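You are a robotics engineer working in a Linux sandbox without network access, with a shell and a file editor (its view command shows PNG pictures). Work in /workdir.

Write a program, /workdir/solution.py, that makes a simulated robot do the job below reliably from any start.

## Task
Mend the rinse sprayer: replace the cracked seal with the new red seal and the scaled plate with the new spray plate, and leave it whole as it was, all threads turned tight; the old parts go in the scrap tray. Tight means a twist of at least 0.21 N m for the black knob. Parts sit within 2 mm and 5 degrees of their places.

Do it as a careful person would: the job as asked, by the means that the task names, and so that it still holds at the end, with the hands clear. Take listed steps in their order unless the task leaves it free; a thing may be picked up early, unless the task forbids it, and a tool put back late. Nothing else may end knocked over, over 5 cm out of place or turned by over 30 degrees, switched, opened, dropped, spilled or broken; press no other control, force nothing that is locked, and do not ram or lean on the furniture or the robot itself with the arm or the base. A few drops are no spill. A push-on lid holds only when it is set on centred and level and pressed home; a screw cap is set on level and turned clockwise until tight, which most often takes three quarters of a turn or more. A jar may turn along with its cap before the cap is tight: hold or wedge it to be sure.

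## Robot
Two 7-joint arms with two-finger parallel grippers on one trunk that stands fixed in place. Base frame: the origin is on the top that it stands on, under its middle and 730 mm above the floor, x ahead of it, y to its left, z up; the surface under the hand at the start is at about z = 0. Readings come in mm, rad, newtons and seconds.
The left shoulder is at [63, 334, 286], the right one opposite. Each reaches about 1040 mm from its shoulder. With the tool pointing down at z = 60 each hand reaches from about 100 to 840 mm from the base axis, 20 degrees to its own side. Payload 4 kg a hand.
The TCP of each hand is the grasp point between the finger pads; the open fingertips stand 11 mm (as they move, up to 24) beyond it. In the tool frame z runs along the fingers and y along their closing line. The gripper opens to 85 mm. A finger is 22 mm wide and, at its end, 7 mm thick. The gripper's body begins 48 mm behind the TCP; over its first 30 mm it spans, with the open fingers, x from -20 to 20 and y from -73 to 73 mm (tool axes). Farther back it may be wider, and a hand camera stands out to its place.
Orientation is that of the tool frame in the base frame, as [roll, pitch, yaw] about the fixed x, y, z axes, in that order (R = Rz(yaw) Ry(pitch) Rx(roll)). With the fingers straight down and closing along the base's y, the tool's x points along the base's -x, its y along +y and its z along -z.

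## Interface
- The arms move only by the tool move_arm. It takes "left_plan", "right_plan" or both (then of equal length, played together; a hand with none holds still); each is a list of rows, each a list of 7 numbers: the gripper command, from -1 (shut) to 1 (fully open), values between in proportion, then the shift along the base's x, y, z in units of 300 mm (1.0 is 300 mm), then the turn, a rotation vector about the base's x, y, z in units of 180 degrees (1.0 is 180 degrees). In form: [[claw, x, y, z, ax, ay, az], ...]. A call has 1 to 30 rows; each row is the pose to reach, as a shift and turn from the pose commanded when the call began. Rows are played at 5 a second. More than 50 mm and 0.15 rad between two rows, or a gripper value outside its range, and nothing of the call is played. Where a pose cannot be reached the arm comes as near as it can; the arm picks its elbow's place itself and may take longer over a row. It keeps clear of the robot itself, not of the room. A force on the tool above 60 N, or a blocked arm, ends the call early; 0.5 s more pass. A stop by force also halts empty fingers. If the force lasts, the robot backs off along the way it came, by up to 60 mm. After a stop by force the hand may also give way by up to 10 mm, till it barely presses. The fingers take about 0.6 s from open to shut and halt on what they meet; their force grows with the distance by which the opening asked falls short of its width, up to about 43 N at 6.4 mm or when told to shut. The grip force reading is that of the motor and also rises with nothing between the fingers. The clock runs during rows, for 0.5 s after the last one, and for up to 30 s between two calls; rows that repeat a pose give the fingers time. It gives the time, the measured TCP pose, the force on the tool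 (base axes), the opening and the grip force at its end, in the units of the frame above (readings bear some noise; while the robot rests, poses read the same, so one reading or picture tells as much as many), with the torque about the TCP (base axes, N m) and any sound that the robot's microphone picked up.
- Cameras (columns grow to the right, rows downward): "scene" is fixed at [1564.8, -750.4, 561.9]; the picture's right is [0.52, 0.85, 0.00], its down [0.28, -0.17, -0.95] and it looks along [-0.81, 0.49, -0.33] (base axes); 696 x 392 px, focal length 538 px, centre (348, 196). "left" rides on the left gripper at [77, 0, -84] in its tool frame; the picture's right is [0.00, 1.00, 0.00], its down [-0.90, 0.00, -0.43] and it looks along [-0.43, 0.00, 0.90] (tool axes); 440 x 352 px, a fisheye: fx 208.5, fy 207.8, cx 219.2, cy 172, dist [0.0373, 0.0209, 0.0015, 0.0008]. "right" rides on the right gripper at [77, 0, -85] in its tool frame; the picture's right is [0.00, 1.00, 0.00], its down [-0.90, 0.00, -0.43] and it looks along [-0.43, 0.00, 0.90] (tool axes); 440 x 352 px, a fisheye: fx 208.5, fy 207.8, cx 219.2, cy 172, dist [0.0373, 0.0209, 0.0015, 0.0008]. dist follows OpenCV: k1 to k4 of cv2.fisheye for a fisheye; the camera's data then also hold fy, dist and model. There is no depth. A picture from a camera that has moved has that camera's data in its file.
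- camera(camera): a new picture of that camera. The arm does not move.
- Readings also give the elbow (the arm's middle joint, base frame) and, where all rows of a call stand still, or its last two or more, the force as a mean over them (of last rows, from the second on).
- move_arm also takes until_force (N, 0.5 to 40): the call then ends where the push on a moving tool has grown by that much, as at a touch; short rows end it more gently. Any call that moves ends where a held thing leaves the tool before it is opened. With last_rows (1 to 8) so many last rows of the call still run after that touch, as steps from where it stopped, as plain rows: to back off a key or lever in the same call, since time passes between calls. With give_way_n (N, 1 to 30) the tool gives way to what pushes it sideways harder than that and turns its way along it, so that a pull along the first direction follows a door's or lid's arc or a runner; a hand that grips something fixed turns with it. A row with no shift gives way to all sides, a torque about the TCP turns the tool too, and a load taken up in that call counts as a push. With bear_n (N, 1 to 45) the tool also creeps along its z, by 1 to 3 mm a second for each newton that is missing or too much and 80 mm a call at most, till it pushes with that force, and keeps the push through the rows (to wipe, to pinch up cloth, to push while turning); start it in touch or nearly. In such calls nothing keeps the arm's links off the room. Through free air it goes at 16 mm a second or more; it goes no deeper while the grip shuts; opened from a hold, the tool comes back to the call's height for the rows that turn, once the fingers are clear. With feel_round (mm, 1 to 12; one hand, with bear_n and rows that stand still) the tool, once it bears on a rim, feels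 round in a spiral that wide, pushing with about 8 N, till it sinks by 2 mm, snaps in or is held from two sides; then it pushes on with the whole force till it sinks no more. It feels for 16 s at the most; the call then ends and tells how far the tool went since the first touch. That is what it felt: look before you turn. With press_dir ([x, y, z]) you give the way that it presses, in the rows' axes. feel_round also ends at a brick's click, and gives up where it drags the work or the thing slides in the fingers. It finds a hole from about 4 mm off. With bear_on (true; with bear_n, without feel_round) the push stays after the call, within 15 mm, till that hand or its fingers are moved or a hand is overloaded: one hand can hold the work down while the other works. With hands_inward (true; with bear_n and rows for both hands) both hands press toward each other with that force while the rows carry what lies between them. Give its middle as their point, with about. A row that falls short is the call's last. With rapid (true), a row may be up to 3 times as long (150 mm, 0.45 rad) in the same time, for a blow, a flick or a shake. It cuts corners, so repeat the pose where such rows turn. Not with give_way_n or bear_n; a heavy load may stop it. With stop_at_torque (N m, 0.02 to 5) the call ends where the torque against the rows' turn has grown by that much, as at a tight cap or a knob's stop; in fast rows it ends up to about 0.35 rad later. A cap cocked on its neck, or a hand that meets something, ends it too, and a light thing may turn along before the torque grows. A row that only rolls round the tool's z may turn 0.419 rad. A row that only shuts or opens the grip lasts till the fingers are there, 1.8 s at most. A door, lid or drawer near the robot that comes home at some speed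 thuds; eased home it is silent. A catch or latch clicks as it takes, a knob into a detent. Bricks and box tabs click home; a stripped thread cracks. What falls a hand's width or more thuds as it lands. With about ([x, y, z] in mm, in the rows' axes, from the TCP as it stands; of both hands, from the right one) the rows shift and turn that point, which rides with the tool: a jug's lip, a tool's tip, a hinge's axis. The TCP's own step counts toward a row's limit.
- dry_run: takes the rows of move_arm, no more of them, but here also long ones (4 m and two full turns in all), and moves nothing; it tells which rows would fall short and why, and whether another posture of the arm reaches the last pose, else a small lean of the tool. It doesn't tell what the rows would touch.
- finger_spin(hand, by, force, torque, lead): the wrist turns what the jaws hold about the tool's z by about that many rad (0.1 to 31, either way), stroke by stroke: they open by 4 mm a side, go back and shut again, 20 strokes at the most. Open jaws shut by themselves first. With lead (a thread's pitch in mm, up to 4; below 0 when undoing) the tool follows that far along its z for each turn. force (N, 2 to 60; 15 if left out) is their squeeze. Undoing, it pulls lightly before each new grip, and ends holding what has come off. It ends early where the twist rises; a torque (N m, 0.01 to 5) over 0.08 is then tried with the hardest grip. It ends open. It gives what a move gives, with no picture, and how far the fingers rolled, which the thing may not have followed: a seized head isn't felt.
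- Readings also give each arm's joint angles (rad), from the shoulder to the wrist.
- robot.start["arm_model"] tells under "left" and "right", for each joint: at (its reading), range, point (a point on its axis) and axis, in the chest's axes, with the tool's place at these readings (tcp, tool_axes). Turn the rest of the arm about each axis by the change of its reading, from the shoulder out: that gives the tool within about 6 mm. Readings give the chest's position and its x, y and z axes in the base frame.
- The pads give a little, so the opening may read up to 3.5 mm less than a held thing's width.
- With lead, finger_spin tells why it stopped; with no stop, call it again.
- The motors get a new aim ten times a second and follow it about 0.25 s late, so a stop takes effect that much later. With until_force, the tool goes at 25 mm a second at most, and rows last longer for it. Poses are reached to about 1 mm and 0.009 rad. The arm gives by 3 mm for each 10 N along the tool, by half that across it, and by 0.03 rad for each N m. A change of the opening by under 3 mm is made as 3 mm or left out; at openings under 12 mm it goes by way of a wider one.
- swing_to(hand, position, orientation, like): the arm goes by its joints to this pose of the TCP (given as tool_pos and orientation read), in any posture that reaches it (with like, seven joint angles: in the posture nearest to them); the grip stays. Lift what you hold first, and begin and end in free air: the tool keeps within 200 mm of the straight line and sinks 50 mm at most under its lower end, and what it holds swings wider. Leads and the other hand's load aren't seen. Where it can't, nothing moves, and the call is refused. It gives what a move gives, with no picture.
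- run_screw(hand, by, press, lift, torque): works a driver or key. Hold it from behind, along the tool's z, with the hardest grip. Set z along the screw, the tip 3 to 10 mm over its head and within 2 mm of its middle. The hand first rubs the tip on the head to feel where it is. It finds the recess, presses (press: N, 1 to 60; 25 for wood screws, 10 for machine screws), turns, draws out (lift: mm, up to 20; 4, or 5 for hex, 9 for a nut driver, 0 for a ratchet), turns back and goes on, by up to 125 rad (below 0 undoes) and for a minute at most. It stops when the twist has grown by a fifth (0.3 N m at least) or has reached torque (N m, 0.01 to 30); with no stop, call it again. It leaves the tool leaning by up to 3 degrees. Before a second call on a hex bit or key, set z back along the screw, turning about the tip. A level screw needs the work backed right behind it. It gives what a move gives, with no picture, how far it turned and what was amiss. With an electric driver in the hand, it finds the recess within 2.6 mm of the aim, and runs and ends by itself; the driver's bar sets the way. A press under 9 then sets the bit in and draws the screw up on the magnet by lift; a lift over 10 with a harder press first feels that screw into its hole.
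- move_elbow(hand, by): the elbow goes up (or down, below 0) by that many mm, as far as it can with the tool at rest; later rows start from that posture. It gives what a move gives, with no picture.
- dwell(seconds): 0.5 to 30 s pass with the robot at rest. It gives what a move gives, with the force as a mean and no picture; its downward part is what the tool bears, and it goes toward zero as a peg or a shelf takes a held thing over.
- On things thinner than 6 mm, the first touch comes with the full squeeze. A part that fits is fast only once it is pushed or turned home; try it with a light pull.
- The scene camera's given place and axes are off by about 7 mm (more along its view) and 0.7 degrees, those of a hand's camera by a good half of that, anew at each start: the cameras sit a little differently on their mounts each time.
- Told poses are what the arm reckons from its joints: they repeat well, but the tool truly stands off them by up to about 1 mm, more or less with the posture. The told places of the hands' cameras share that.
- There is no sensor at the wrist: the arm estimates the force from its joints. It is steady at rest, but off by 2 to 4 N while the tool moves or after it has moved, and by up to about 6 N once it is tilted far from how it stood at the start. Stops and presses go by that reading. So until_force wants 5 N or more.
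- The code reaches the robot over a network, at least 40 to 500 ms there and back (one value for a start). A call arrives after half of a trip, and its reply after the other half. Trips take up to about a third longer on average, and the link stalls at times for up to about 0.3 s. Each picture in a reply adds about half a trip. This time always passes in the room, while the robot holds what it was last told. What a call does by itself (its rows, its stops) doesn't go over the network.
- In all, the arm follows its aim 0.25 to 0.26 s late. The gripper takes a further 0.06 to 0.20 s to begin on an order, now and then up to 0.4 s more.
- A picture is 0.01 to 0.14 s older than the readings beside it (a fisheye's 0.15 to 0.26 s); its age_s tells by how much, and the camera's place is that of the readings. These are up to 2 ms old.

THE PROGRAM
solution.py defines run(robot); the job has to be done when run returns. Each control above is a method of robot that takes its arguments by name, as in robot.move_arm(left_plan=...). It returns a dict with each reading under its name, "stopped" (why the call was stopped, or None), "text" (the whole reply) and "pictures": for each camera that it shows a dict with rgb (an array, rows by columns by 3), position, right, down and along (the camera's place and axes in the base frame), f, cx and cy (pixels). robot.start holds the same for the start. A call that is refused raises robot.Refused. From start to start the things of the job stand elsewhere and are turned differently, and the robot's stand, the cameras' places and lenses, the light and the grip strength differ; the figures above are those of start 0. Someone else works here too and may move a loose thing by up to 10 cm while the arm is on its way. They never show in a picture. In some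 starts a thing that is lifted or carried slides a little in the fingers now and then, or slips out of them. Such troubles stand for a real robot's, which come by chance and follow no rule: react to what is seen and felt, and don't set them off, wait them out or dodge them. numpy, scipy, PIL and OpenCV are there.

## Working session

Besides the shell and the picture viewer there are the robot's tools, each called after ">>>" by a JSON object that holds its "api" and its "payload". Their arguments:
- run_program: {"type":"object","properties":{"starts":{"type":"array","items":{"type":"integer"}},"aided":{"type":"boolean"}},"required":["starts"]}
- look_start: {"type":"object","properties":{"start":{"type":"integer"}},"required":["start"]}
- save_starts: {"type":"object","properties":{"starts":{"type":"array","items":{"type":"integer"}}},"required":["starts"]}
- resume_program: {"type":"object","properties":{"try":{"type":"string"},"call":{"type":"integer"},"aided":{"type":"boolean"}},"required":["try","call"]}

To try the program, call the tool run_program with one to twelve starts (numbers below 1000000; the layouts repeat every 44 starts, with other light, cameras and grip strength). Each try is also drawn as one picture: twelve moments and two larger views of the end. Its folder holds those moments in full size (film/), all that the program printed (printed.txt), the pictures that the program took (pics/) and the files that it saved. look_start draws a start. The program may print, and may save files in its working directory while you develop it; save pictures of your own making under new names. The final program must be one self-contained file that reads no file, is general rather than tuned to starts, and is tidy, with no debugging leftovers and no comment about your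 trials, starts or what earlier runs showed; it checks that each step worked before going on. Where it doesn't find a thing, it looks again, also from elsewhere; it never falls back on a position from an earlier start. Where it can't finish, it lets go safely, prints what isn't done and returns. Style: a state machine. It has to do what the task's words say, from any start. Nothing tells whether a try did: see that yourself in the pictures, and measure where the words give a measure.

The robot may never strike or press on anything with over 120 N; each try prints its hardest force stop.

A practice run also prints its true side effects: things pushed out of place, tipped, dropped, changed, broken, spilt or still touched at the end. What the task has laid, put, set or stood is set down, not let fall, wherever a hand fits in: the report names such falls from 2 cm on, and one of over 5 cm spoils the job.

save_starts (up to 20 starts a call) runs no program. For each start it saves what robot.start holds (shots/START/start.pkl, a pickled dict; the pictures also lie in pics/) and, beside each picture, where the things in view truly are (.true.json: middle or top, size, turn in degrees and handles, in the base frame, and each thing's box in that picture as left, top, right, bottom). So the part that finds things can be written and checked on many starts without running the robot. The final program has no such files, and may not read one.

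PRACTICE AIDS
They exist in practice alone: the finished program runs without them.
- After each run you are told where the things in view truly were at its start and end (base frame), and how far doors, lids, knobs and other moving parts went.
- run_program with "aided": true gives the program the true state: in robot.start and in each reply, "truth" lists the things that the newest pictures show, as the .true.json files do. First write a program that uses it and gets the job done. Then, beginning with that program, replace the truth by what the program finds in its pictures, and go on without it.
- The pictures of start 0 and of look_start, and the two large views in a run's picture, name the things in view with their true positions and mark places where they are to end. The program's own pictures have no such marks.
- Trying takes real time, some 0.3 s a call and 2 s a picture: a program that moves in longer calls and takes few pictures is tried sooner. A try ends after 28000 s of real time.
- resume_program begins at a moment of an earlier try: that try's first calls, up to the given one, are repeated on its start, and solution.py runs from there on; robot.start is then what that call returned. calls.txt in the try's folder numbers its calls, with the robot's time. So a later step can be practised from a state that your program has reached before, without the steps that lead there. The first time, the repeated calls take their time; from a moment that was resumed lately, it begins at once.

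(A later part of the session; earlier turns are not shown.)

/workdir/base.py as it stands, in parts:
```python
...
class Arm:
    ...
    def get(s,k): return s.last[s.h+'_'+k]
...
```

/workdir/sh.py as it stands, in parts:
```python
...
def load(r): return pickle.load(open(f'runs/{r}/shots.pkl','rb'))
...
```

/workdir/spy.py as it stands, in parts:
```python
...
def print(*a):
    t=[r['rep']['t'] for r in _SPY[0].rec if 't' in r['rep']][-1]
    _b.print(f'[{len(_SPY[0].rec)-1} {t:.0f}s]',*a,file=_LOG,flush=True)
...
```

```bash
cd /workdir; ls; ls runs | tail -30; cat base.py; cat exp3.py; cat spy.py
```

```text
base.py
exp1.py
exp2.py
exp3.py
lay.py
lg.sh
mont.py
pics
runs
sh.py
shots
solution.py
spy.py
start0
v
vis0.py
004_start2
005_start2
006_start15
006_start3
007_start13
007_start2
007_start3
007_start33
007_start39
007_start7
008_start13
008_start15
008_start2
008_start3
009_start7
010_start7
011_start45
011_start48
011_start49
011_start50
011_start52
011_start54
011_start56
011_start58
011_start64
011_start69
011_start73
011_start77
import numpy as np, cv2, pickle, time
from scipy.spatial.transform import Rotation as Rot
SHOULDER={'left':np.array([60.,330,286]),'right':np.array([60.,-330,286])}
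def wrap(a): return (a+np.pi)%(2*np.pi)-np.pi
def frame(psi,lean=0.0):
    return (Rot.from_euler('z',psi)*Rot.from_euler('y',-lean)).as_matrix()@np.diag([1.,-1,-1])
def tip(w): return float(np.interp(w,[0,28,50,58,85],[24,23.5,21,19.3,10.8]))
def unit(a): return np.array([np.cos(a),np.sin(a)])
class Arm:
    def __init__(s,robot,h):
        s.r=robot; s.h=h; s.last=robot.start; s.w=85.; s.shots=[]; s.truth={}; s.T0=time.time(); s.note(robot.start)
    def note(s,rep):
        if 'left_tool_pos' in rep: s.last=rep
        for t in rep.get('truth') or []:
            if 'centre' in t: s.truth[t['name']]=t
        for k in rep:
            if 'sound' in k or 'heard' in k: print('   SOUND',k,rep[k])
        return rep
    def get(s,k): return s.last[s.h+'_'+k]
    @property
    def p(s): return np.array(s.get('tool_pos'),float)
    @property
    def R(s): return Rot.from_euler('xyz',s.get('orientation')).as_matrix()
    def az(s,p): d=np.array(p[:2])-SHOULDER[s.h][:2]; return np.arctan2(d[1],d[0])
    @property
    def psi(s):
        R=s.R; a=np.arctan2(R[0,1],-R[1,1]); g=s.az(s.p)+(-1 if s.h=='left' else 1)*s.get('joint angles')[6]
        return g+wrap(a-g)
    @property
    def lean(s): return float(np.arcsin(s.R[2,0]))
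    def log(s,tag):
        L=s.last; g=s.get
        print(f"{tag}: t={L['t']} p={g('tool_pos')} psi={s.psi:.3f} F={g('wrist_force')} Tz={g('wrist_torque')[2]} w={g('grip_width')} gf={g('gripper_force')} el={int(g('elbow')[2])} q7={g('joint angles')[6]:.2f} {(L['stopped'] or '')[:110]}")
    def tr(s,*names): print('    ',[(n,s.truth[n]['centre'],s.truth[n]['yaw'],s.truth[n]['tilt']) for n in names],round(time.time()-s.T0))
    def play(s,rows,**kw):
        return s.note(s.r.move_arm(**{s.h+'_plan':[[float(v) for v in r] for r in rows]},**kw))
    def go(s,p,psi=None,lean=0.,w=None,step=45,hold=0,**kw):
        if w is not None: s.w=w
        p=np.array(p,float)
        while True:
            p0,R0,a0,l0=s.p,s.R,s.psi,s.lean
            a=a0 if psi is None else psi
            n=int(max(1,np.ceil(np.linalg.norm(p-p0)/step),np.ceil(np.hypot(a-a0,lean-l0)/0.135)))
            rows=[[s.w/42.5-1,*((p-p0)*k/n/300),*(Rot.from_matrix(frame(a0+(a-a0)*k/n,l0+(lean-l0)*k/n)@R0.T).as_rotvec()/np.pi)] for k in range(1,n+1)]
            rows+=[rows[-1]]*hold
            r=s.play(rows[:30],**kw)
            if n<=30 or r['stopped']: return r
    def shift(s,d=(0,0,0),w=None,step=45,hold=0,**kw):
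        if w is not None: s.w=w
        d=np.array(d,float); n=int(min(30-hold,max(1,np.ceil(np.linalg.norm(d)/step))))
        rows=[[s.w/42.5-1,*(d*k/n/300),0,0,0] for k in range(1,n+1)]
        return s.play(rows+[rows[-1]]*hold,**kw)
    def roll(s,a,dz=0,step=0.41,**kw):
        n=int(np.ceil(abs(a)/step))
        return s.play([[s.w/42.5-1,0,0,dz*k/n/300,0,0,a*k/n/np.pi] for k in range(1,n+1)],**kw)
    def shot(s,tag='',c=None):
        c=c or s.h
        TAG[0]=tag; rep=s.note(s.r.camera(camera=c))
        s.shots.append(dict(tag=tag,cam=c,hand=s.h,pic=rep['pictures'][c],truth=dict(s.truth),state={k:v for k,v in s.last.items() if k not in('pictures','text','truth')}))
        return rep
    def save(s,name='shots.pkl'): pickle.dump(s.shots,open(name,'wb'))
def run(robot):
    T={t['name']:t for t in robot.start['truth'] if 'centre' in t}
    c=np.array(T['rinse sprayer']['centre'][:2])
    h='left' if c[1]>-100 else 'right'; o='right' if h=='left' else 'left'
    a=Arm(robot,h)
    try: job(robot,a,h,o)
    finally: pass
def job(robot,a,h,o):
    b=Arm(robot,o); sg=1 if o=='left' else -1
    b.go([300,sg*430,400]); a.last=b.last
    def at(n): return np.array(a.truth[n]['centre'][:2])
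    c=at('rinse sprayer'); az=a.az(c); HI=205
    a.go([*c,330],az); a.log('high'); a.shot('high'); a.shot('scene','scene')
    for dphi,off,z in [(1.6,77,190),(0.5,0,195),(-0.5,77,280),(-1.6,77,190)]:
        a.go([*(c-off*unit(az+dphi)),z],az+dphi,hold=1); a.log('cal'); a.shot('cal')
    c=at('rinse sprayer')
    a.go([*c,195],az-2.3,w=40); a.go([*c,174],az-2.3,hold=2); a.log('on knob')
    for i in range(12):
        a.shift(w=0); a.roll(4.6,1.25*4.6/6.283,step=0.23); a.log('roll')
        if i>=8:
            z0=a.p[2]
            r=a.shift([0,0,8],step=1,until_force=6); a.log('pull')
            if not r['stopped']: break
        a.shift(w=38); a.roll(-4.6,step=0.23)
    # parking places
    tray=a.truth.get('scrap tray') or [t for t in robot.start['truth'] if t['name']=='scrap tray'][0]
    tc=np.array((tray.get('centre') or tray['top'])[:2]); u=unit(np.radians(tray['yaw'])); v=np.array([-u[1],u[0]])
    bc=tc+300*u
    def spot(taken):
        best=None
        for x in np.arange(-420,421,10):
            for y in np.arange(-130,131,10):
                p=bc+x*u+y*v
                if np.linalg.norm(p-SHOULDER[h][:2])>660 or np.linalg.norm(p-SHOULDER[h][:2])<330: continue
                if np.linalg.norm(p-c)<150 or (abs((p-tc)@u)<140 and abs((p-tc)@v)<120): continue
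                if min(np.linalg.norm(p-q) for q in taken)<105: continue
                s=np.linalg.norm(p-c)+0.3*abs(y)
                if best is None or s<best[0]: best=(s,p)
        return best[1]
    def heading(p):
        away=np.arctan2(*(p-c)[::-1]); z=a.az(p)
        if np.linalg.norm(p-c)>200: return z
        cands=[z+d for d in np.linspace(-2.3,2.3,47)]
        return min(cands,key=lambda x:abs(wrap(x-away))+0.2*abs(x-z))
    def setdown(p,z,w,name,lean=0,psi=None):
        psi=heading(p) if psi is None else psi
        a.go([*p,HI],psi,lean) if not lean else a.go([*(p-80*unit(psi)),HI],psi,lean)
        a.go([*p,z+45],psi,lean); a.shot('held '+name); a.tr(name)
        a.go([*p,z+8],psi,lean,hold=1)
        a.shift([0,0,-14],step=1.2,until_force=6); a.log('set '+name+f' expect {z}')
        a.shift(w=w,hold=1); a.shift([0,0,25]); a.shot('set '+name); a.tr(name)
        a.go([*(p-(80 if lean else 0)*unit(psi)),HI],psi,lean)
    a.shift([0,0,30],step=8)
    taken=[at('red seal'),at('spray plate')]
    pk=spot(taken); taken.append(pk); pr=spot(taken)
    setdown(pk,174-140+8,44,'black knob')
    def lift_off(name,zb,w,gw):
        c=at('rinse sprayer')
        a.go([*(c-77*unit(az)),HI-15],az,w=w+16); a.shot('top '+name); a.go([*c,HI-15],az,w=w+16,hold=1)
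        c=at('rinse sprayer')
        a.go([*c,zb+(1 if w==50 else -1)+tip(w)],az,hold=2); a.log('at '+name)
        a.shift(w=gw,hold=2); a.log('grip')
        a.shift([0,0,12],step=1,until_force=14); a.log('lift')
        if a.last['stopped']: a.shot('stuck'); a.tr(name,'rinse sprayer'); a.shift([0,0,12],step=1,until_force=14); a.log('lift2')
        a.shift([0,0,HI-a.p[2]],step=10); a.shift([0,0,HI-a.p[2]],step=10); a.go([*(c-77*unit(az)),HI]); a.shot('lifted '+name); a.tr(name,'rinse sprayer','cracked seal')
    lift_off('blue guard ring',135,58,36); psi_ring=a.psi
    setdown(pr,8+2+tip(58),74,'blue guard ring'); psi_set=a.psi
    for name,zb,k in [('scaled plate',123,1),('cracked seal',113,-1)]:
        lift_off(name,zb,50,0 if k>0 else 30)
        if a.truth.get('scrap tray'): tc=at('scrap tray')
        sgn=np.sign((SHOULDER[h][:2]-tc)@u)
        p=tc+sgn*(42 if k>0 else 2)*u+k*16*v
        d=np.linalg.norm(p-SHOULDER[h][:2]); lean=max(0,np.arcsin((d-700)/330))
        psi=a.az(p)
        print('tray',p,d,lean)
        z=12+(2+tip(50))*np.cos(lean)+25*np.sin(lean)
        setdown(p-(tip(50)-3)*np.sin(lean)*unit(psi),z,58,name,lean,psi)
    a.go([*(c-77*unit(az)),HI-15],az); a.shot('top bare')
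    def pick(name,w,gw,zt,psi=None):
        p=at(name); psi=heading(p) if psi is None else psi
        a.go([*(p-77*unit(psi)),HI],psi,w=w+18); a.shot('far '+name); p=at(name)
        a.go([*(p-30*unit(psi)),HI],psi); a.go([*(p-30*unit(psi)),72],psi,hold=1); a.shot('near '+name); a.tr(name); p=at(name); a.go([*p,68],psi); p=at(name)
        a.go([*p,zt],psi,hold=2); a.log('at '+name)
        a.shift(w=gw,hold=2); a.log('grip')
        a.shift([0,0,30]); a.shot('held '+name); a.tr(name); a.log('up')
        a.go([*p,HI],psi)
    def insert(name,zb,zt,w,psi,push):
        c=at('rinse sprayer')
        a.go([*(c-77*unit(psi)),HI],psi); a.shot('beside '+name); c=at('rinse sprayer')
        a.go([*c,166+zt],psi,hold=2); a.shot('over '+name); a.tr(name,'rinse sprayer'); a.log('over')
        for i in range(3):
            a.shift([0,0,max(-30,zb+zt-4-a.p[2])],step=1.5,until_force=6); a.log(f'down {name} seat {zb+zt}')
            if a.last['stopped']: break
        if a.p[2]>zb+zt+12:
            r=a.shift(hold=3,bear_n=10,feel_round=4); a.log('feel'); print({k:v for k,v in r.items() if not k.startswith(('left_','right_','chest')) and k not in('text','truth')})
            for i in range(3):
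                a.shift([0,0,max(-30,zb+zt-4-a.p[2])],step=1.5,until_force=6); a.log(f'down {name} seat {zb+zt}')
                if a.last['stopped']: break
        a.shot('touch '+name); a.tr(name,'rinse sprayer')
        if push:
            a.shift([0,0,-14],step=1,until_force=push); a.log('push')
            a.shift(w=w+16,hold=1); a.shift([0,0,HI-15-a.p[2]]); a.go([*(c-77*unit(psi)),HI-15]); a.shot('done '+name); a.tr(name,'rinse sprayer')
            a.go([*c,HI])
    pick('red seal',50,44,8+2+tip(50)); insert('red seal',113,2+tip(50),50,az,20)
    pick('spray plate',50,0,8+2+tip(50)); insert('spray plate',123,2+tip(50),50,az,20)
    pick('blue guard ring',58,50,8+2+tip(58),psi_set); insert('blue guard ring',135,2+tip(58),58,psi_ring,15)
    pick('black knob',28,0,42); insert('black knob',140,34,28,az+2.1,0)
    c=at('rinse sprayer')
    a.shift(w=50); a.shift([0,0,30]); a.log('end')

# ---- development wrapper: records every call, picture and truth ----
import builtins as _b, pickle as _pk, time as _tm, traceback as _tb
_LOG=open('log.txt','w')
class _Spy:
    def __init__(s,r):
        s._r=r; s.Refused=r.Refused; s.rec=[]; s.start=s._note('start',{},r.start)
    def _note(s,name,kw,rep):
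        s.rec.append(dict(name=name,kw={k:v for k,v in kw.items()},rep={k:v for k,v in rep.items() if k!='text'},tag=TAG[0]))
        return rep
    def __getattr__(s,n):
        f=getattr(s._r,n)
        return lambda **kw: s._note(n,kw,f(**kw))
TAG=['']; _SPY=[None]
def print(*a):
    t=[r['rep']['t'] for r in _SPY[0].rec if 't' in r['rep']][-1]
    _b.print(f'[{len(_SPY[0].rec)-1} {t:.0f}s]',*a,file=_LOG,flush=True)
_run=run
def run(robot):
    _SPY[0]=sp=_Spy(robot)
    try: _run(sp)
    except Exception:
        print(_tb.format_exc()); raise
    finally:
        _pk.dump(sp.rec,open('rec.pkl','wb'))
        _b.print(open('log.txt').read().strip().split('\n')[-1][:200])
```

```bash
cd /workdir; cat vis0.py; cat mont.py; cat sh.py; ls runs/011_start52; cat runs/011_start52/log.txt | cut -c1-220 | head -150
```

```text
import numpy as np, cv2
from scipy.spatial.transform import Rotation as Rot
class View:
    def __init__(s,pic,mount=np.zeros(6)):
        s.pic=pic; s.rgb=pic['rgb'].astype(np.float32)
        A=np.array([pic['right'],pic['down'],pic['along']],float)
        u,_,vt=np.linalg.svd(A); A=u@vt
        s.C=np.array(pic['position'],float)+mount[:3]@A
        s.A=Rot.from_rotvec(mount[3:]).as_matrix()@A
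    def project(s,P):
        q=(P-s.C)@s.A.T; p=s.pic
        r=np.hypot(q[...,0],q[...,1])+1e-9
        if p.get('model')=='fisheye':
            t=np.arctan2(r,q[...,2]); k=p['dist']; d=t*(1+k[0]*t**2+k[1]*t**4+k[2]*t**6+k[3]*t**8)/r
        else: d=1/np.maximum(q[...,2],1e-3)
        return np.stack([p['cx']+p['f']*d*q[...,0],p['cy']+p.get('fy',p['f'])*d*q[...,1]],-1)
    def sample(s,img,P):
        uv=s.project(P).astype(np.float32)
        return cv2.remap(img,uv[...,0],uv[...,1],cv2.INTER_CUBIC)
    def plane(s,img,c,z,half,step):
        g=np.arange(-half,half+1e-6,step); X,Y=np.meshgrid(c[0]+g,c[1]+g)
        return s.sample(img,np.stack([X,Y,np.full_like(X,z)],-1))
import sys,cv2,numpy as np
def mont(files,cols,out,scale=1.0,labels=None):
    ims=[cv2.imread(f) if isinstance(f,str) else f for f in files]
    ims=[cv2.resize(i,None,fx=scale,fy=scale,interpolation=cv2.INTER_CUBIC if scale>1 else cv2.INTER_AREA) for i in ims]
    h=max(i.shape[0] for i in ims); w=max(i.shape[1] for i in ims)
    rows=(len(ims)+cols-1)//cols
    M=np.zeros((rows*h,cols*w,3),np.uint8)
    for k,i in enumerate(ims):
        r,c=divmod(k,cols); M[r*h:r*h+i.shape[0],c*w:c*w+i.shape[1]]=i
        if labels: cv2.putText(M,str(labels[k]),(c*w+3,r*h+16),cv2.FONT_HERSHEY_SIMPLEX,0.55,(0,255,0),1,cv2.LINE_AA)
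    cv2.imwrite(out,M)
if __name__=='__main__':
    out,cols,scale=sys.argv[1],int(sys.argv[2]),float(sys.argv[3])
    mont(sys.argv[4:],cols,out,scale,[f.split('/')[-1][:-4] for f in sys.argv[4:]])
import pickle,sys,cv2,numpy as np
from mont import mont
def load(r): return pickle.load(open(f'runs/{r}/shots.pkl','rb'))
def bgr(p): return np.ascontiguousarray(p['rgb'][:,:,::-1])
calls.txt
film
film.png
log.txt
pics
printed.txt
rec.pkl
solution.py
[2 7s] high: t=7.3 p=[478.6, -13.5, 330.1] psi=-0.688 F=[1.6, 0.1, -1.0] Tz=-0.01 w=85.1 gf=0.1 el=639 q7=0.07 
[5 11s] cal: t=10.7 p=[430.2, -72.9, 190.3] psi=0.913 F=[0.1, -0.2, -0.3] Tz=-0.13 w=85.1 gf=0.0 el=609 q7=-1.48 
[7 13s] cal: t=13.3 p=[478.2, -13.0, 195.3] psi=-0.190 F=[0.0, -1.1, 0.1] Tz=-0.04 w=85.1 gf=0.1 el=622 q7=-0.38 
[9 16s] cal: t=15.8 p=[448.8, 58.4, 279.3] psi=-1.183 F=[3.0, -0.2, -1.9] Tz=-0.09 w=85.1 gf=0.0 el=670 q7=0.59 
[11 18s] cal: t=18.4 p=[529.1, 44.9, 189.9] psi=-2.288 F=[0.5, 1.1, -0.8] Tz=-0.1 w=85.1 gf=0.1 el=616 q7=1.65 
[14 21s] on knob: t=21.4 p=[477.9, -13.3, 173.3] psi=-2.983 F=[0.3, 0.8, -0.5] Tz=-0.04 w=40.7 gf=0.1 el=611 q7=2.10 
[16 27s] roll: t=27.3 p=[478.4, -12.5, 175.0] psi=1.623 F=[1.5, 2.3, -0.1] Tz=-0.04 w=27.3 gf=44.7 el=591 q7=-1.90 
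[20 39s] roll: t=38.8 p=[478.4, -12.6, 176.1] psi=1.623 F=[0.9, 1.6, -1.4] Tz=0.0 w=27.5 gf=45.4 el=592 q7=-1.91 
[24 50s] roll: t=50.4 p=[478.4, -12.2, 176.6] psi=1.621 F=[2.0, 2.7, -0.4] Tz=-0.1 w=27.9 gf=44.8 el=592 q7=-1.91 
[28 62s] roll: t=62.1 p=[478.5, -12.8, 178.0] psi=1.616 F=[1.1, 3.0, 1.5] Tz=-0.15 w=27.9 gf=44.8 el=593 q7=-1.91 
[32 74s] roll: t=73.8 p=[478.4, -12.7, 178.7] psi=1.623 F=[0.8, 2.9, 2.0] Tz=-0.12 w=27.5 gf=45.2 el=593 q7=-1.91 
[36 86s] roll: t=85.6 p=[478.3, -13.0, 179.2] psi=1.626 F=[2.4, 3.3, -1.4] Tz=0.0 w=27.5 gf=44.5 el=592 q7=-1.91 
[40 97s] roll: t=97.2 p=[478.4, -12.7, 180.3] psi=1.623 F=[1.4, 1.7, -1.0] Tz=-0.14 w=27.5 gf=44.9 el=594 q7=-1.91 
[44 109s] roll: t=109.0 p=[478.6, -13.2, 181.6] psi=1.618 F=[-0.7, 1.6, 1.2] Tz=0.04 w=27.9 gf=45.1 el=592 q7=-1.90 
[48 120s] roll: t=120.5 p=[477.9, -13.1, 182.0] psi=1.618 F=[1.7, 0.7, -0.8] Tz=-0.15 w=27.9 gf=45.0 el=595 q7=-1.91 
[49 123s] pull: t=122.6 p=[478.2, -13.1, 190.2] psi=1.616 F=[0.5, 0.0, -2.4] Tz=-0.18 w=27.9 gf=44.7 el=597 q7=-1.91 
[53 127s]      [('black knob', [514.0, 132.0, 64.0], -34.0, 0)] 301
[55 130s] set black knob expect 42: t=130.3 p=[512.8, 132.2, 42.9] psi=1.286 F=[0.5, 0.9, 1.1] Tz=-0.03 w=27.9 gf=44.8 el=571 q7=-1.20 stopped in row 10 (left hand): the force on the tool changed by as much as was asked;
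[58 132s]      [('black knob', [513.0, 131.0, 21.0], -34.0, 0)] 311
[63 140s] at blue guard ring: t=139.8 p=[477.8, -13.8, 153.2] psi=-0.686 F=[0.1, 0.5, -0.1] Tz=-0.04 w=74.8 gf=0.1 el=611 q7=0.10 
[64 142s] grip: t=141.6 p=[478.0, -13.6, 153.3] psi=-0.686 F=[1.0, 0.4, 0.3] Tz=-0.15 w=58.7 gf=45.0 el=611 q7=0.11 
[65 144s] lift: t=144.5 p=[478.1, -13.9, 165.6] psi=-0.686 F=[-0.1, -0.7, -2.5] Tz=-0.14 w=58.7 gf=44.7 el=615 q7=0.11 
[69 148s]      [('blue guard ring', [417.0, 34.0, 189.0], 130.0, 1), ('rinse sprayer', [475.0, -12.0, 85.0], 125.0, 0), ('cracked seal', [476.0, -12.0, 118.0], 125.0, 0)] 337
[72 154s]      [('blue guard ring', [393.0, 113.0, 58.0], -92.0, 1)] 346
[74 157s] set blue guard ring expect 29.3: t=156.9 p=[392.6, 112.2, 30.8] psi=1.717 F=[1.1, 0.6, 0.6] Tz=-0.07 w=38.1 gf=9.1 el=604 q7=-1.66 stopped in row 9 (left hand): the force on the tool changed by as much as was a
[77 159s]      [('blue guard ring', [392.0, 111.0, 14.0], -92.0, 0)] 356
[82 167s] at scaled plate: t=167.0 p=[474.4, -12.1, 145.3] psi=-0.686 F=[1.6, 0.4, 0.3] Tz=0.02 w=66.4 gf=0.0 el=612 q7=0.10 
[83 168s] grip: t=168.4 p=[474.9, -11.5, 145.9] psi=-0.684 F=[1.4, 2.5, -1.1] Tz=-0.21 w=51.9 gf=44.4 el=611 q7=0.10 
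[84 171s] lift: t=171.3 p=[474.5, -11.5, 157.3] psi=-0.686 F=[0.7, 1.3, -1.6] Tz=-0.23 w=51.9 gf=44.9 el=616 q7=0.10 
[88 175s]      [('scaled plate', [416.0, 36.0, 188.0], 125.0, 0), ('rinse sprayer', [475.0, -12.0, 85.0], 125.0, 0), ('cracked seal', [476.0, -12.0, 118.0], 125.0, 0)] 382
[88 175s] tray [ 477. -215.] 686.2317392834581 0
[91 178s]      [('scaled plate', [477.0, -216.0, 63.0], 112.0, 0)] 390
[93 183s] set scaled plate expect 35.0: t=182.6 p=[477.7, -215.9, 34.9] psi=-0.918 F=[-0.6, 0.0, 0.9] Tz=0.05 w=51.9 gf=44.3 el=446 q7=0.04 stopped in row 12 (left hand): the force on the tool changed by as much as was a
[96 185s]      [('scaled plate', [477.0, -217.0, 18.0], 112.0, 0)] 401
[101 193s] at cracked seal: t=192.9 p=[474.1, -12.1, 134.8] psi=-0.682 F=[2.0, 0.0, -1.0] Tz=-0.07 w=66.0 gf=0.1 el=609 q7=0.07 
[102 194s] grip: t=194.5 p=[475.0, -11.7, 136.0] psi=-0.689 F=[1.7, 1.2, 1.4] Tz=-0.08 w=51.9 gf=44.4 el=609 q7=0.08 
[103 198s] lift: t=197.5 p=[474.8, -11.5, 145.9] psi=-0.689 F=[1.1, 1.3, -3.3] Tz=0.02 w=51.9 gf=44.5 el=611 q7=0.08 
[107 202s]      [('cracked seal', [415.0, 37.0, 184.0], 124.0, 1), ('rinse sprayer', [475.0, -12.0, 85.0], 125.0, 0), ('cracked seal', [415.0, 37.0, 184.0], 124.0, 1)] 424
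[107 202s] tray [ 509. -255.] 737.4455912133451 0.11371641595966546
[110 205s]      [('cracked seal', [509.0, -256.0, 62.0], 111.0, 6)] 431
[112 209s] set cracked seal expect 37.688236030732185: t=209.0 p=[507.4, -253.2, 37.6] psi=-0.920 F=[-0.3, 0.6, 1.6] Tz=0.05 w=32.8 gf=15.7 el=428 q7=0.03 stopped in row 10 (left hand): the force on the tool changed by a
[115 211s]      [('cracked seal', [508.0, -256.0, 17.0], 109.0, 0)] 443
[123 220s]      [('red seal', [541.0, 261.0, 13.0], 109.0, 0)] 456
[125 222s] at red seal: t=222.3 p=[540.9, 260.7, 31.4] psi=-0.142 F=[0.9, 0.6, 0.2] Tz=-0.09 w=68.4 gf=0.1 el=585 q7=0.23 
[126 224s] grip: t=223.9 p=[541.0, 261.1, 32.1] psi=-0.142 F=[1.4, 3.3, 1.4] Tz=-0.08 w=45.1 gf=3.1 el=585 q7=0.23 
[128 225s]      [('red seal', [541.0, 260.0, 13.0], 112.0, 0)] 463
[128 225s] up: t=225.3 p=[540.8, 261.2, 61.7] psi=-0.140 F=[0.2, 0.0, 0.4] Tz=-0.05 w=44.0 gf=0.1 el=602 q7=0.21 stopped in row 1 (left hand): the held thing left the tool; the commanded pose is now the measured one
[133 231s]      [('red seal', [541.0, 260.0, 13.0], 112.0, 0), ('rinse sprayer', [475.0, -12.0, 85.0], 125.0, 0)] 474
[133 231s] over: t=231.1 p=[475.2, -11.8, 189.0] psi=-0.682 F=[0.1, 0.6, 0.3] Tz=0.08 w=44.0 gf=0.1 el=624 q7=0.05 
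[134 236s] down red seal seat 136.0: t=236.5 p=[475.1, -12.6, 159.6] psi=-0.682 F=[-0.6, 1.1, -0.1] Tz=-0.04 w=44.0 gf=0.1 el=614 q7=0.06 
[135 241s] down red seal seat 136.0: t=241.2 p=[474.8, -12.0, 134.5] psi=-0.682 F=[0.2, 0.7, -0.1] Tz=-0.18 w=44.0 gf=0.0 el=608 q7=0.06 stopped in row 19 (left hand): the force on the tool changed by as much as was aske
[136 241s]      [('red seal', [541.0, 260.0, 13.0], 112.0, 0), ('rinse sprayer', [475.0, -12.0, 85.0], 125.0, 0)] 483
[137 244s] push: t=244.4 p=[475.4, -12.5, 134.6] psi=-0.682 F=[0.2, 0.7, 2.5] Tz=-0.05 w=44.0 gf=0.4 el=606 q7=0.05 stopped in row 13 (left hand): the force on the tool changed by as much as was asked; the commanded pose
[141 248s]      [('red seal', [541.0, 260.0, 13.0], 112.0, 0), ('rinse sprayer', [475.0, -12.0, 85.0], 125.0, 0)] 492
[147 254s]      [('spray plate', [399.0, 259.0, 14.0], 160.0, 0)] 501
[149 256s] at spray plate: t=255.7 p=[398.5, 258.9, 30.6] psi=-0.211 F=[0.7, -0.4, 0.0] Tz=0.0 w=69.3 gf=0.1 el=633 q7=0.28 
[150 257s] grip: t=257.3 p=[398.6, 258.6, 31.1] psi=-0.209 F=[0.5, 0.1, 2.7] Tz=-0.19 w=51.7 gf=44.7 el=633 q7=0.28 
[152 258s]      [('spray plate', [399.0, 258.0, 44.0], 161.0, 0)] 509
[152 258s] up: t=258.0 p=[399.2, 258.6, 60.7] psi=-0.209 F=[1.4, -0.8, -2.1] Tz=0.03 w=51.7 gf=44.6 el=651 q7=0.25 
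[157 263s]      [('spray plate', [474.0, -12.0, 172.0], 133.0, 0), ('rinse sprayer', [475.0, -12.0, 85.0], 125.0, 0)] 520
[157 263s] over: t=263.4 p=[474.6, -11.9, 189.1] psi=-0.689 F=[0.6, 0.0, -0.4] Tz=0.0 w=51.7 gf=44.2 el=624 q7=0.06 
[158 269s] down spray plate seat 146.0: t=268.8 p=[474.6, -11.7, 159.0] psi=-0.688 F=[2.6, 1.2, -0.2] Tz=-0.12 w=51.7 gf=44.6 el=615 q7=0.06 
[159 272s] down spray plate seat 146.0: t=271.5 p=[475.0, -12.0, 146.7] psi=-0.689 F=[1.6, 1.7, -1.1] Tz=-0.04 w=51.7 gf=44.7 el=612 q7=0.07 stopped in row 11 (left hand): the force on the tool changed by as much as was 
[160 272s]      [('spray plate', [475.0, -13.0, 130.0], 133.0, 0), ('rinse sprayer', [475.0, -12.0, 85.0], 125.0, 0)] 532
[161 275s] push: t=275.1 p=[475.0, -11.9, 145.6] psi=-0.689 F=[-1.2, 2.3, 1.2] Tz=0.02 w=51.7 gf=43.9 el=612 q7=0.07 stopped in row 14 (left hand): the force on the tool changed by as much as was asked; the commanded pos
[165 278s]      [('spray plate', [475.0, -13.0, 129.0], 133.0, 0), ('rinse sprayer', [475.0, -12.0, 85.0], 125.0, 0)] 543
[171 286s]      [('blue guard ring', [392.0, 111.0, 14.0], -92.0, 0)] 553
[173 288s] at blue guard ring: t=288.2 p=[391.2, 112.3, 28.2] psi=1.733 F=[0.2, -0.6, 0.1] Tz=-0.07 w=76.3 gf=0.0 el=604 q7=-1.72 
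[174 290s] grip: t=289.8 p=[392.1, 112.1, 29.4] psi=1.733 F=[1.1, 0.8, 2.4] Tz=-0.04 w=51.3 gf=2.9 el=606 q7=-1.72 
[176 290s]      [('blue guard ring', [392.0, 110.0, 43.0], -92.0, 0)] 561
[176 290s] up: t=290.5 p=[391.3, 111.5, 58.9] psi=1.733 F=[-0.8, -1.4, -1.2] Tz=0.01 w=50.8 gf=2.1 el=622 q7=-1.77 
[181 298s]      [('blue guard ring', [474.0, -12.0, 172.0], 130.0, 0), ('rinse sprayer', [475.0, -12.0, 85.0], 125.0, 0)] 574
[181 298s] over: t=297.6 p=[474.1, -11.6, 187.2] psi=-0.679 F=[-0.7, 0.6, 0.8] Tz=-0.03 w=50.8 gf=1.4 el=624 q7=0.07 
[182 302s] down blue guard ring seat 156.3: t=302.3 p=[474.5, -11.9, 156.9] psi=-0.679 F=[1.4, 0.6, -0.6] Tz=-0.04 w=50.4 gf=0.9 el=616 q7=0.08 
[183 304s] down blue guard ring seat 156.3: t=303.6 p=[474.7, -11.9, 153.9] psi=-0.679 F=[2.1, 1.4, 2.0] Tz=0.02 w=50.4 gf=0.2 el=615 q7=0.07 
[184 305s] down blue guard ring seat 156.3: t=304.6 p=[475.3, -11.4, 152.8] psi=-0.679 F=[2.4, 1.9, 2.2] Tz=0.08 w=50.8 gf=1.3 el=613 q7=0.07 
[185 305s]      [('blue guard ring', [481.0, -9.0, 163.0], 133.0, 63), ('rinse sprayer', [475.0, -12.0, 85.0], 125.0, 0)] 586
[186 308s] push: t=307.6 p=[474.3, -13.5, 153.3] psi=-0.681 F=[-1.1, -0.1, 0.0] Tz=-0.09 w=52.4 gf=0.3 el=614 q7=0.07 stopped in row 12 (left hand): the force on the tool changed by as much as was asked; the commanded po
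[190 312s]      [('blue guard ring', [485.0, -8.0, 163.0], 141.0, 90), ('rinse sprayer', [475.0, -12.0, 85.0], 125.0, 0)] 598
[196 319s]      [('black knob', [513.0, 131.0, 21.0], -34.0, 0)] 607
[198 321s] at black knob: t=320.8 p=[513.6, 131.2, 42.3] psi=1.286 F=[-1.0, 0.8, -0.1] Tz=0.02 w=46.0 gf=0.1 el=572 q7=-1.24 
[199 322s] grip: t=322.3 p=[513.5, 131.3, 42.4] psi=1.288 F=[-0.5, 0.4, 0.6] Tz=0.0 w=27.9 gf=44.7 el=572 q7=-1.25 
[201 323s]      [('black knob', [514.0, 131.0, 51.0], -35.0, 0)] 614
[201 323s] up: t=323.2 p=[513.7, 130.9, 73.0] psi=1.288 F=[-0.9, -1.2, -0.3] Tz=-0.04 w=27.9 gf=45.2 el=588 q7=-1.28 
[206 328s]      [('black knob', [475.0, -12.0, 178.0], -27.0, 1), ('rinse sprayer', [475.0, -12.0, 85.0], 125.0, 0)] 624
[206 328s] over: t=327.7 p=[475.3, -11.7, 200.1] psi=1.419 F=[0.2, -0.2, -1.5] Tz=-0.05 w=27.9 gf=44.7 el=611 q7=-1.79 
[207 331s] down black knob seat 174: t=331.1 p=[475.2, -12.0, 181.6] psi=1.419 F=[-0.1, 1.8, 0.4] Tz=0.05 w=27.9 gf=45.0 el=606 q7=-1.78 stopped in row 14 (left hand): the force on the tool changed by as much as was aske
[208 331s]      [('black knob', [475.0, -12.0, 160.0], -27.0, 0), ('rinse sprayer', [475.0, -12.0, 85.0], 125.0, 0)] 631
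[210 333s] end: t=333.3 p=[475.9, -11.8, 212.2] psi=1.419 F=[0.8, -0.2, -1.2] Tz=0.03 w=49.5 gf=0.1 el=614 q7=-1.80 
```

```bash
cd /workdir; cat > an1.py <<'E'
import pickle,sys,numpy as np
for s in sys.argv[1:]:
    rec=pickle.load(open(f'runs/{s}/rec.pkl','rb'))
    last={}
    print('==',s)
    for i,r in enumerate(rec):
        for t in r['rep'].get('truth') or []:
            if t['name']=='rinse sprayer':
                v=(tuple(t['centre'][:2]),t['yaw'])
                if last.get('s')!=v: print('  ',i,r['name'],r['tag'],v,end=';')
                last['s']=v
    print()
E
python3 an1.py $(ls runs | grep 011_)
```

```text
== 011_start45
   0 start  ((630.0, 267.0), -148.0);   67 move_arm top blue guard ring ((626.0, 268.0), -147.0);
== 011_start48
   0 start  ((515.0, 58.0), 23.0);   67 move_arm top blue guard ring ((512.0, 61.0), 23.0);
== 011_start49
   0 start  ((447.0, -3.0), 94.0);   66 move_arm top blue guard ring ((447.0, 2.0), 94.0);
== 011_start50
   0 start  ((609.0, 210.0), 129.0);   16 move_arm cal ((608.0, 210.0), 129.0);   67 move_arm top blue guard ring ((608.0, 210.0), 127.0);   68 move_arm top blue guard ring ((608.0, 211.0), 127.0);
== 011_start52
   0 start  ((478.0, -13.0), 130.0);   20 move_arm cal ((478.0, -14.0), 130.0);   66 move_arm top blue guard ring ((476.0, -13.0), 126.0);   67 move_arm top blue guard ring ((475.0, -12.0), 125.0);
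== 011_start54
   0 start  ((570.0, 240.0), -153.0);   66 move_arm top blue guard ring ((569.0, 240.0), -152.0);
== 011_start56
   0 start  ((420.0, 97.0), 115.0);   66 move_arm top blue guard ring ((419.0, 100.0), 115.0);
== 011_start58
   0 start  ((656.0, 187.0), 154.0);   20 move_arm cal ((657.0, 187.0), 154.0);   67 move_arm top blue guard ring ((657.0, 188.0), 146.0);   68 move_arm top blue guard ring ((656.0, 188.0), 145.0);
== 011_start64
   0 start  ((459.0, 71.0), 83.0);   66 move_arm top blue guard ring ((458.0, 71.0), 87.0);   67 move_arm top blue guard ring ((459.0, 71.0), 88.0);
== 011_start69
   0 start  ((489.0, 77.0), 96.0);   66 move_arm top blue guard ring ((489.0, 77.0), 97.0);
== 011_start73
   0 start  ((428.0, 73.0), 50.0);   66 move_arm top blue guard ring ((429.0, 73.0), 45.0);   67 move_arm top blue guard ring ((430.0, 72.0), 41.0);
== 011_start77
   0 start  ((609.0, -131.0), 6.0);   67 move_arm top blue guard ring ((610.0, -131.0), 0.0);
```

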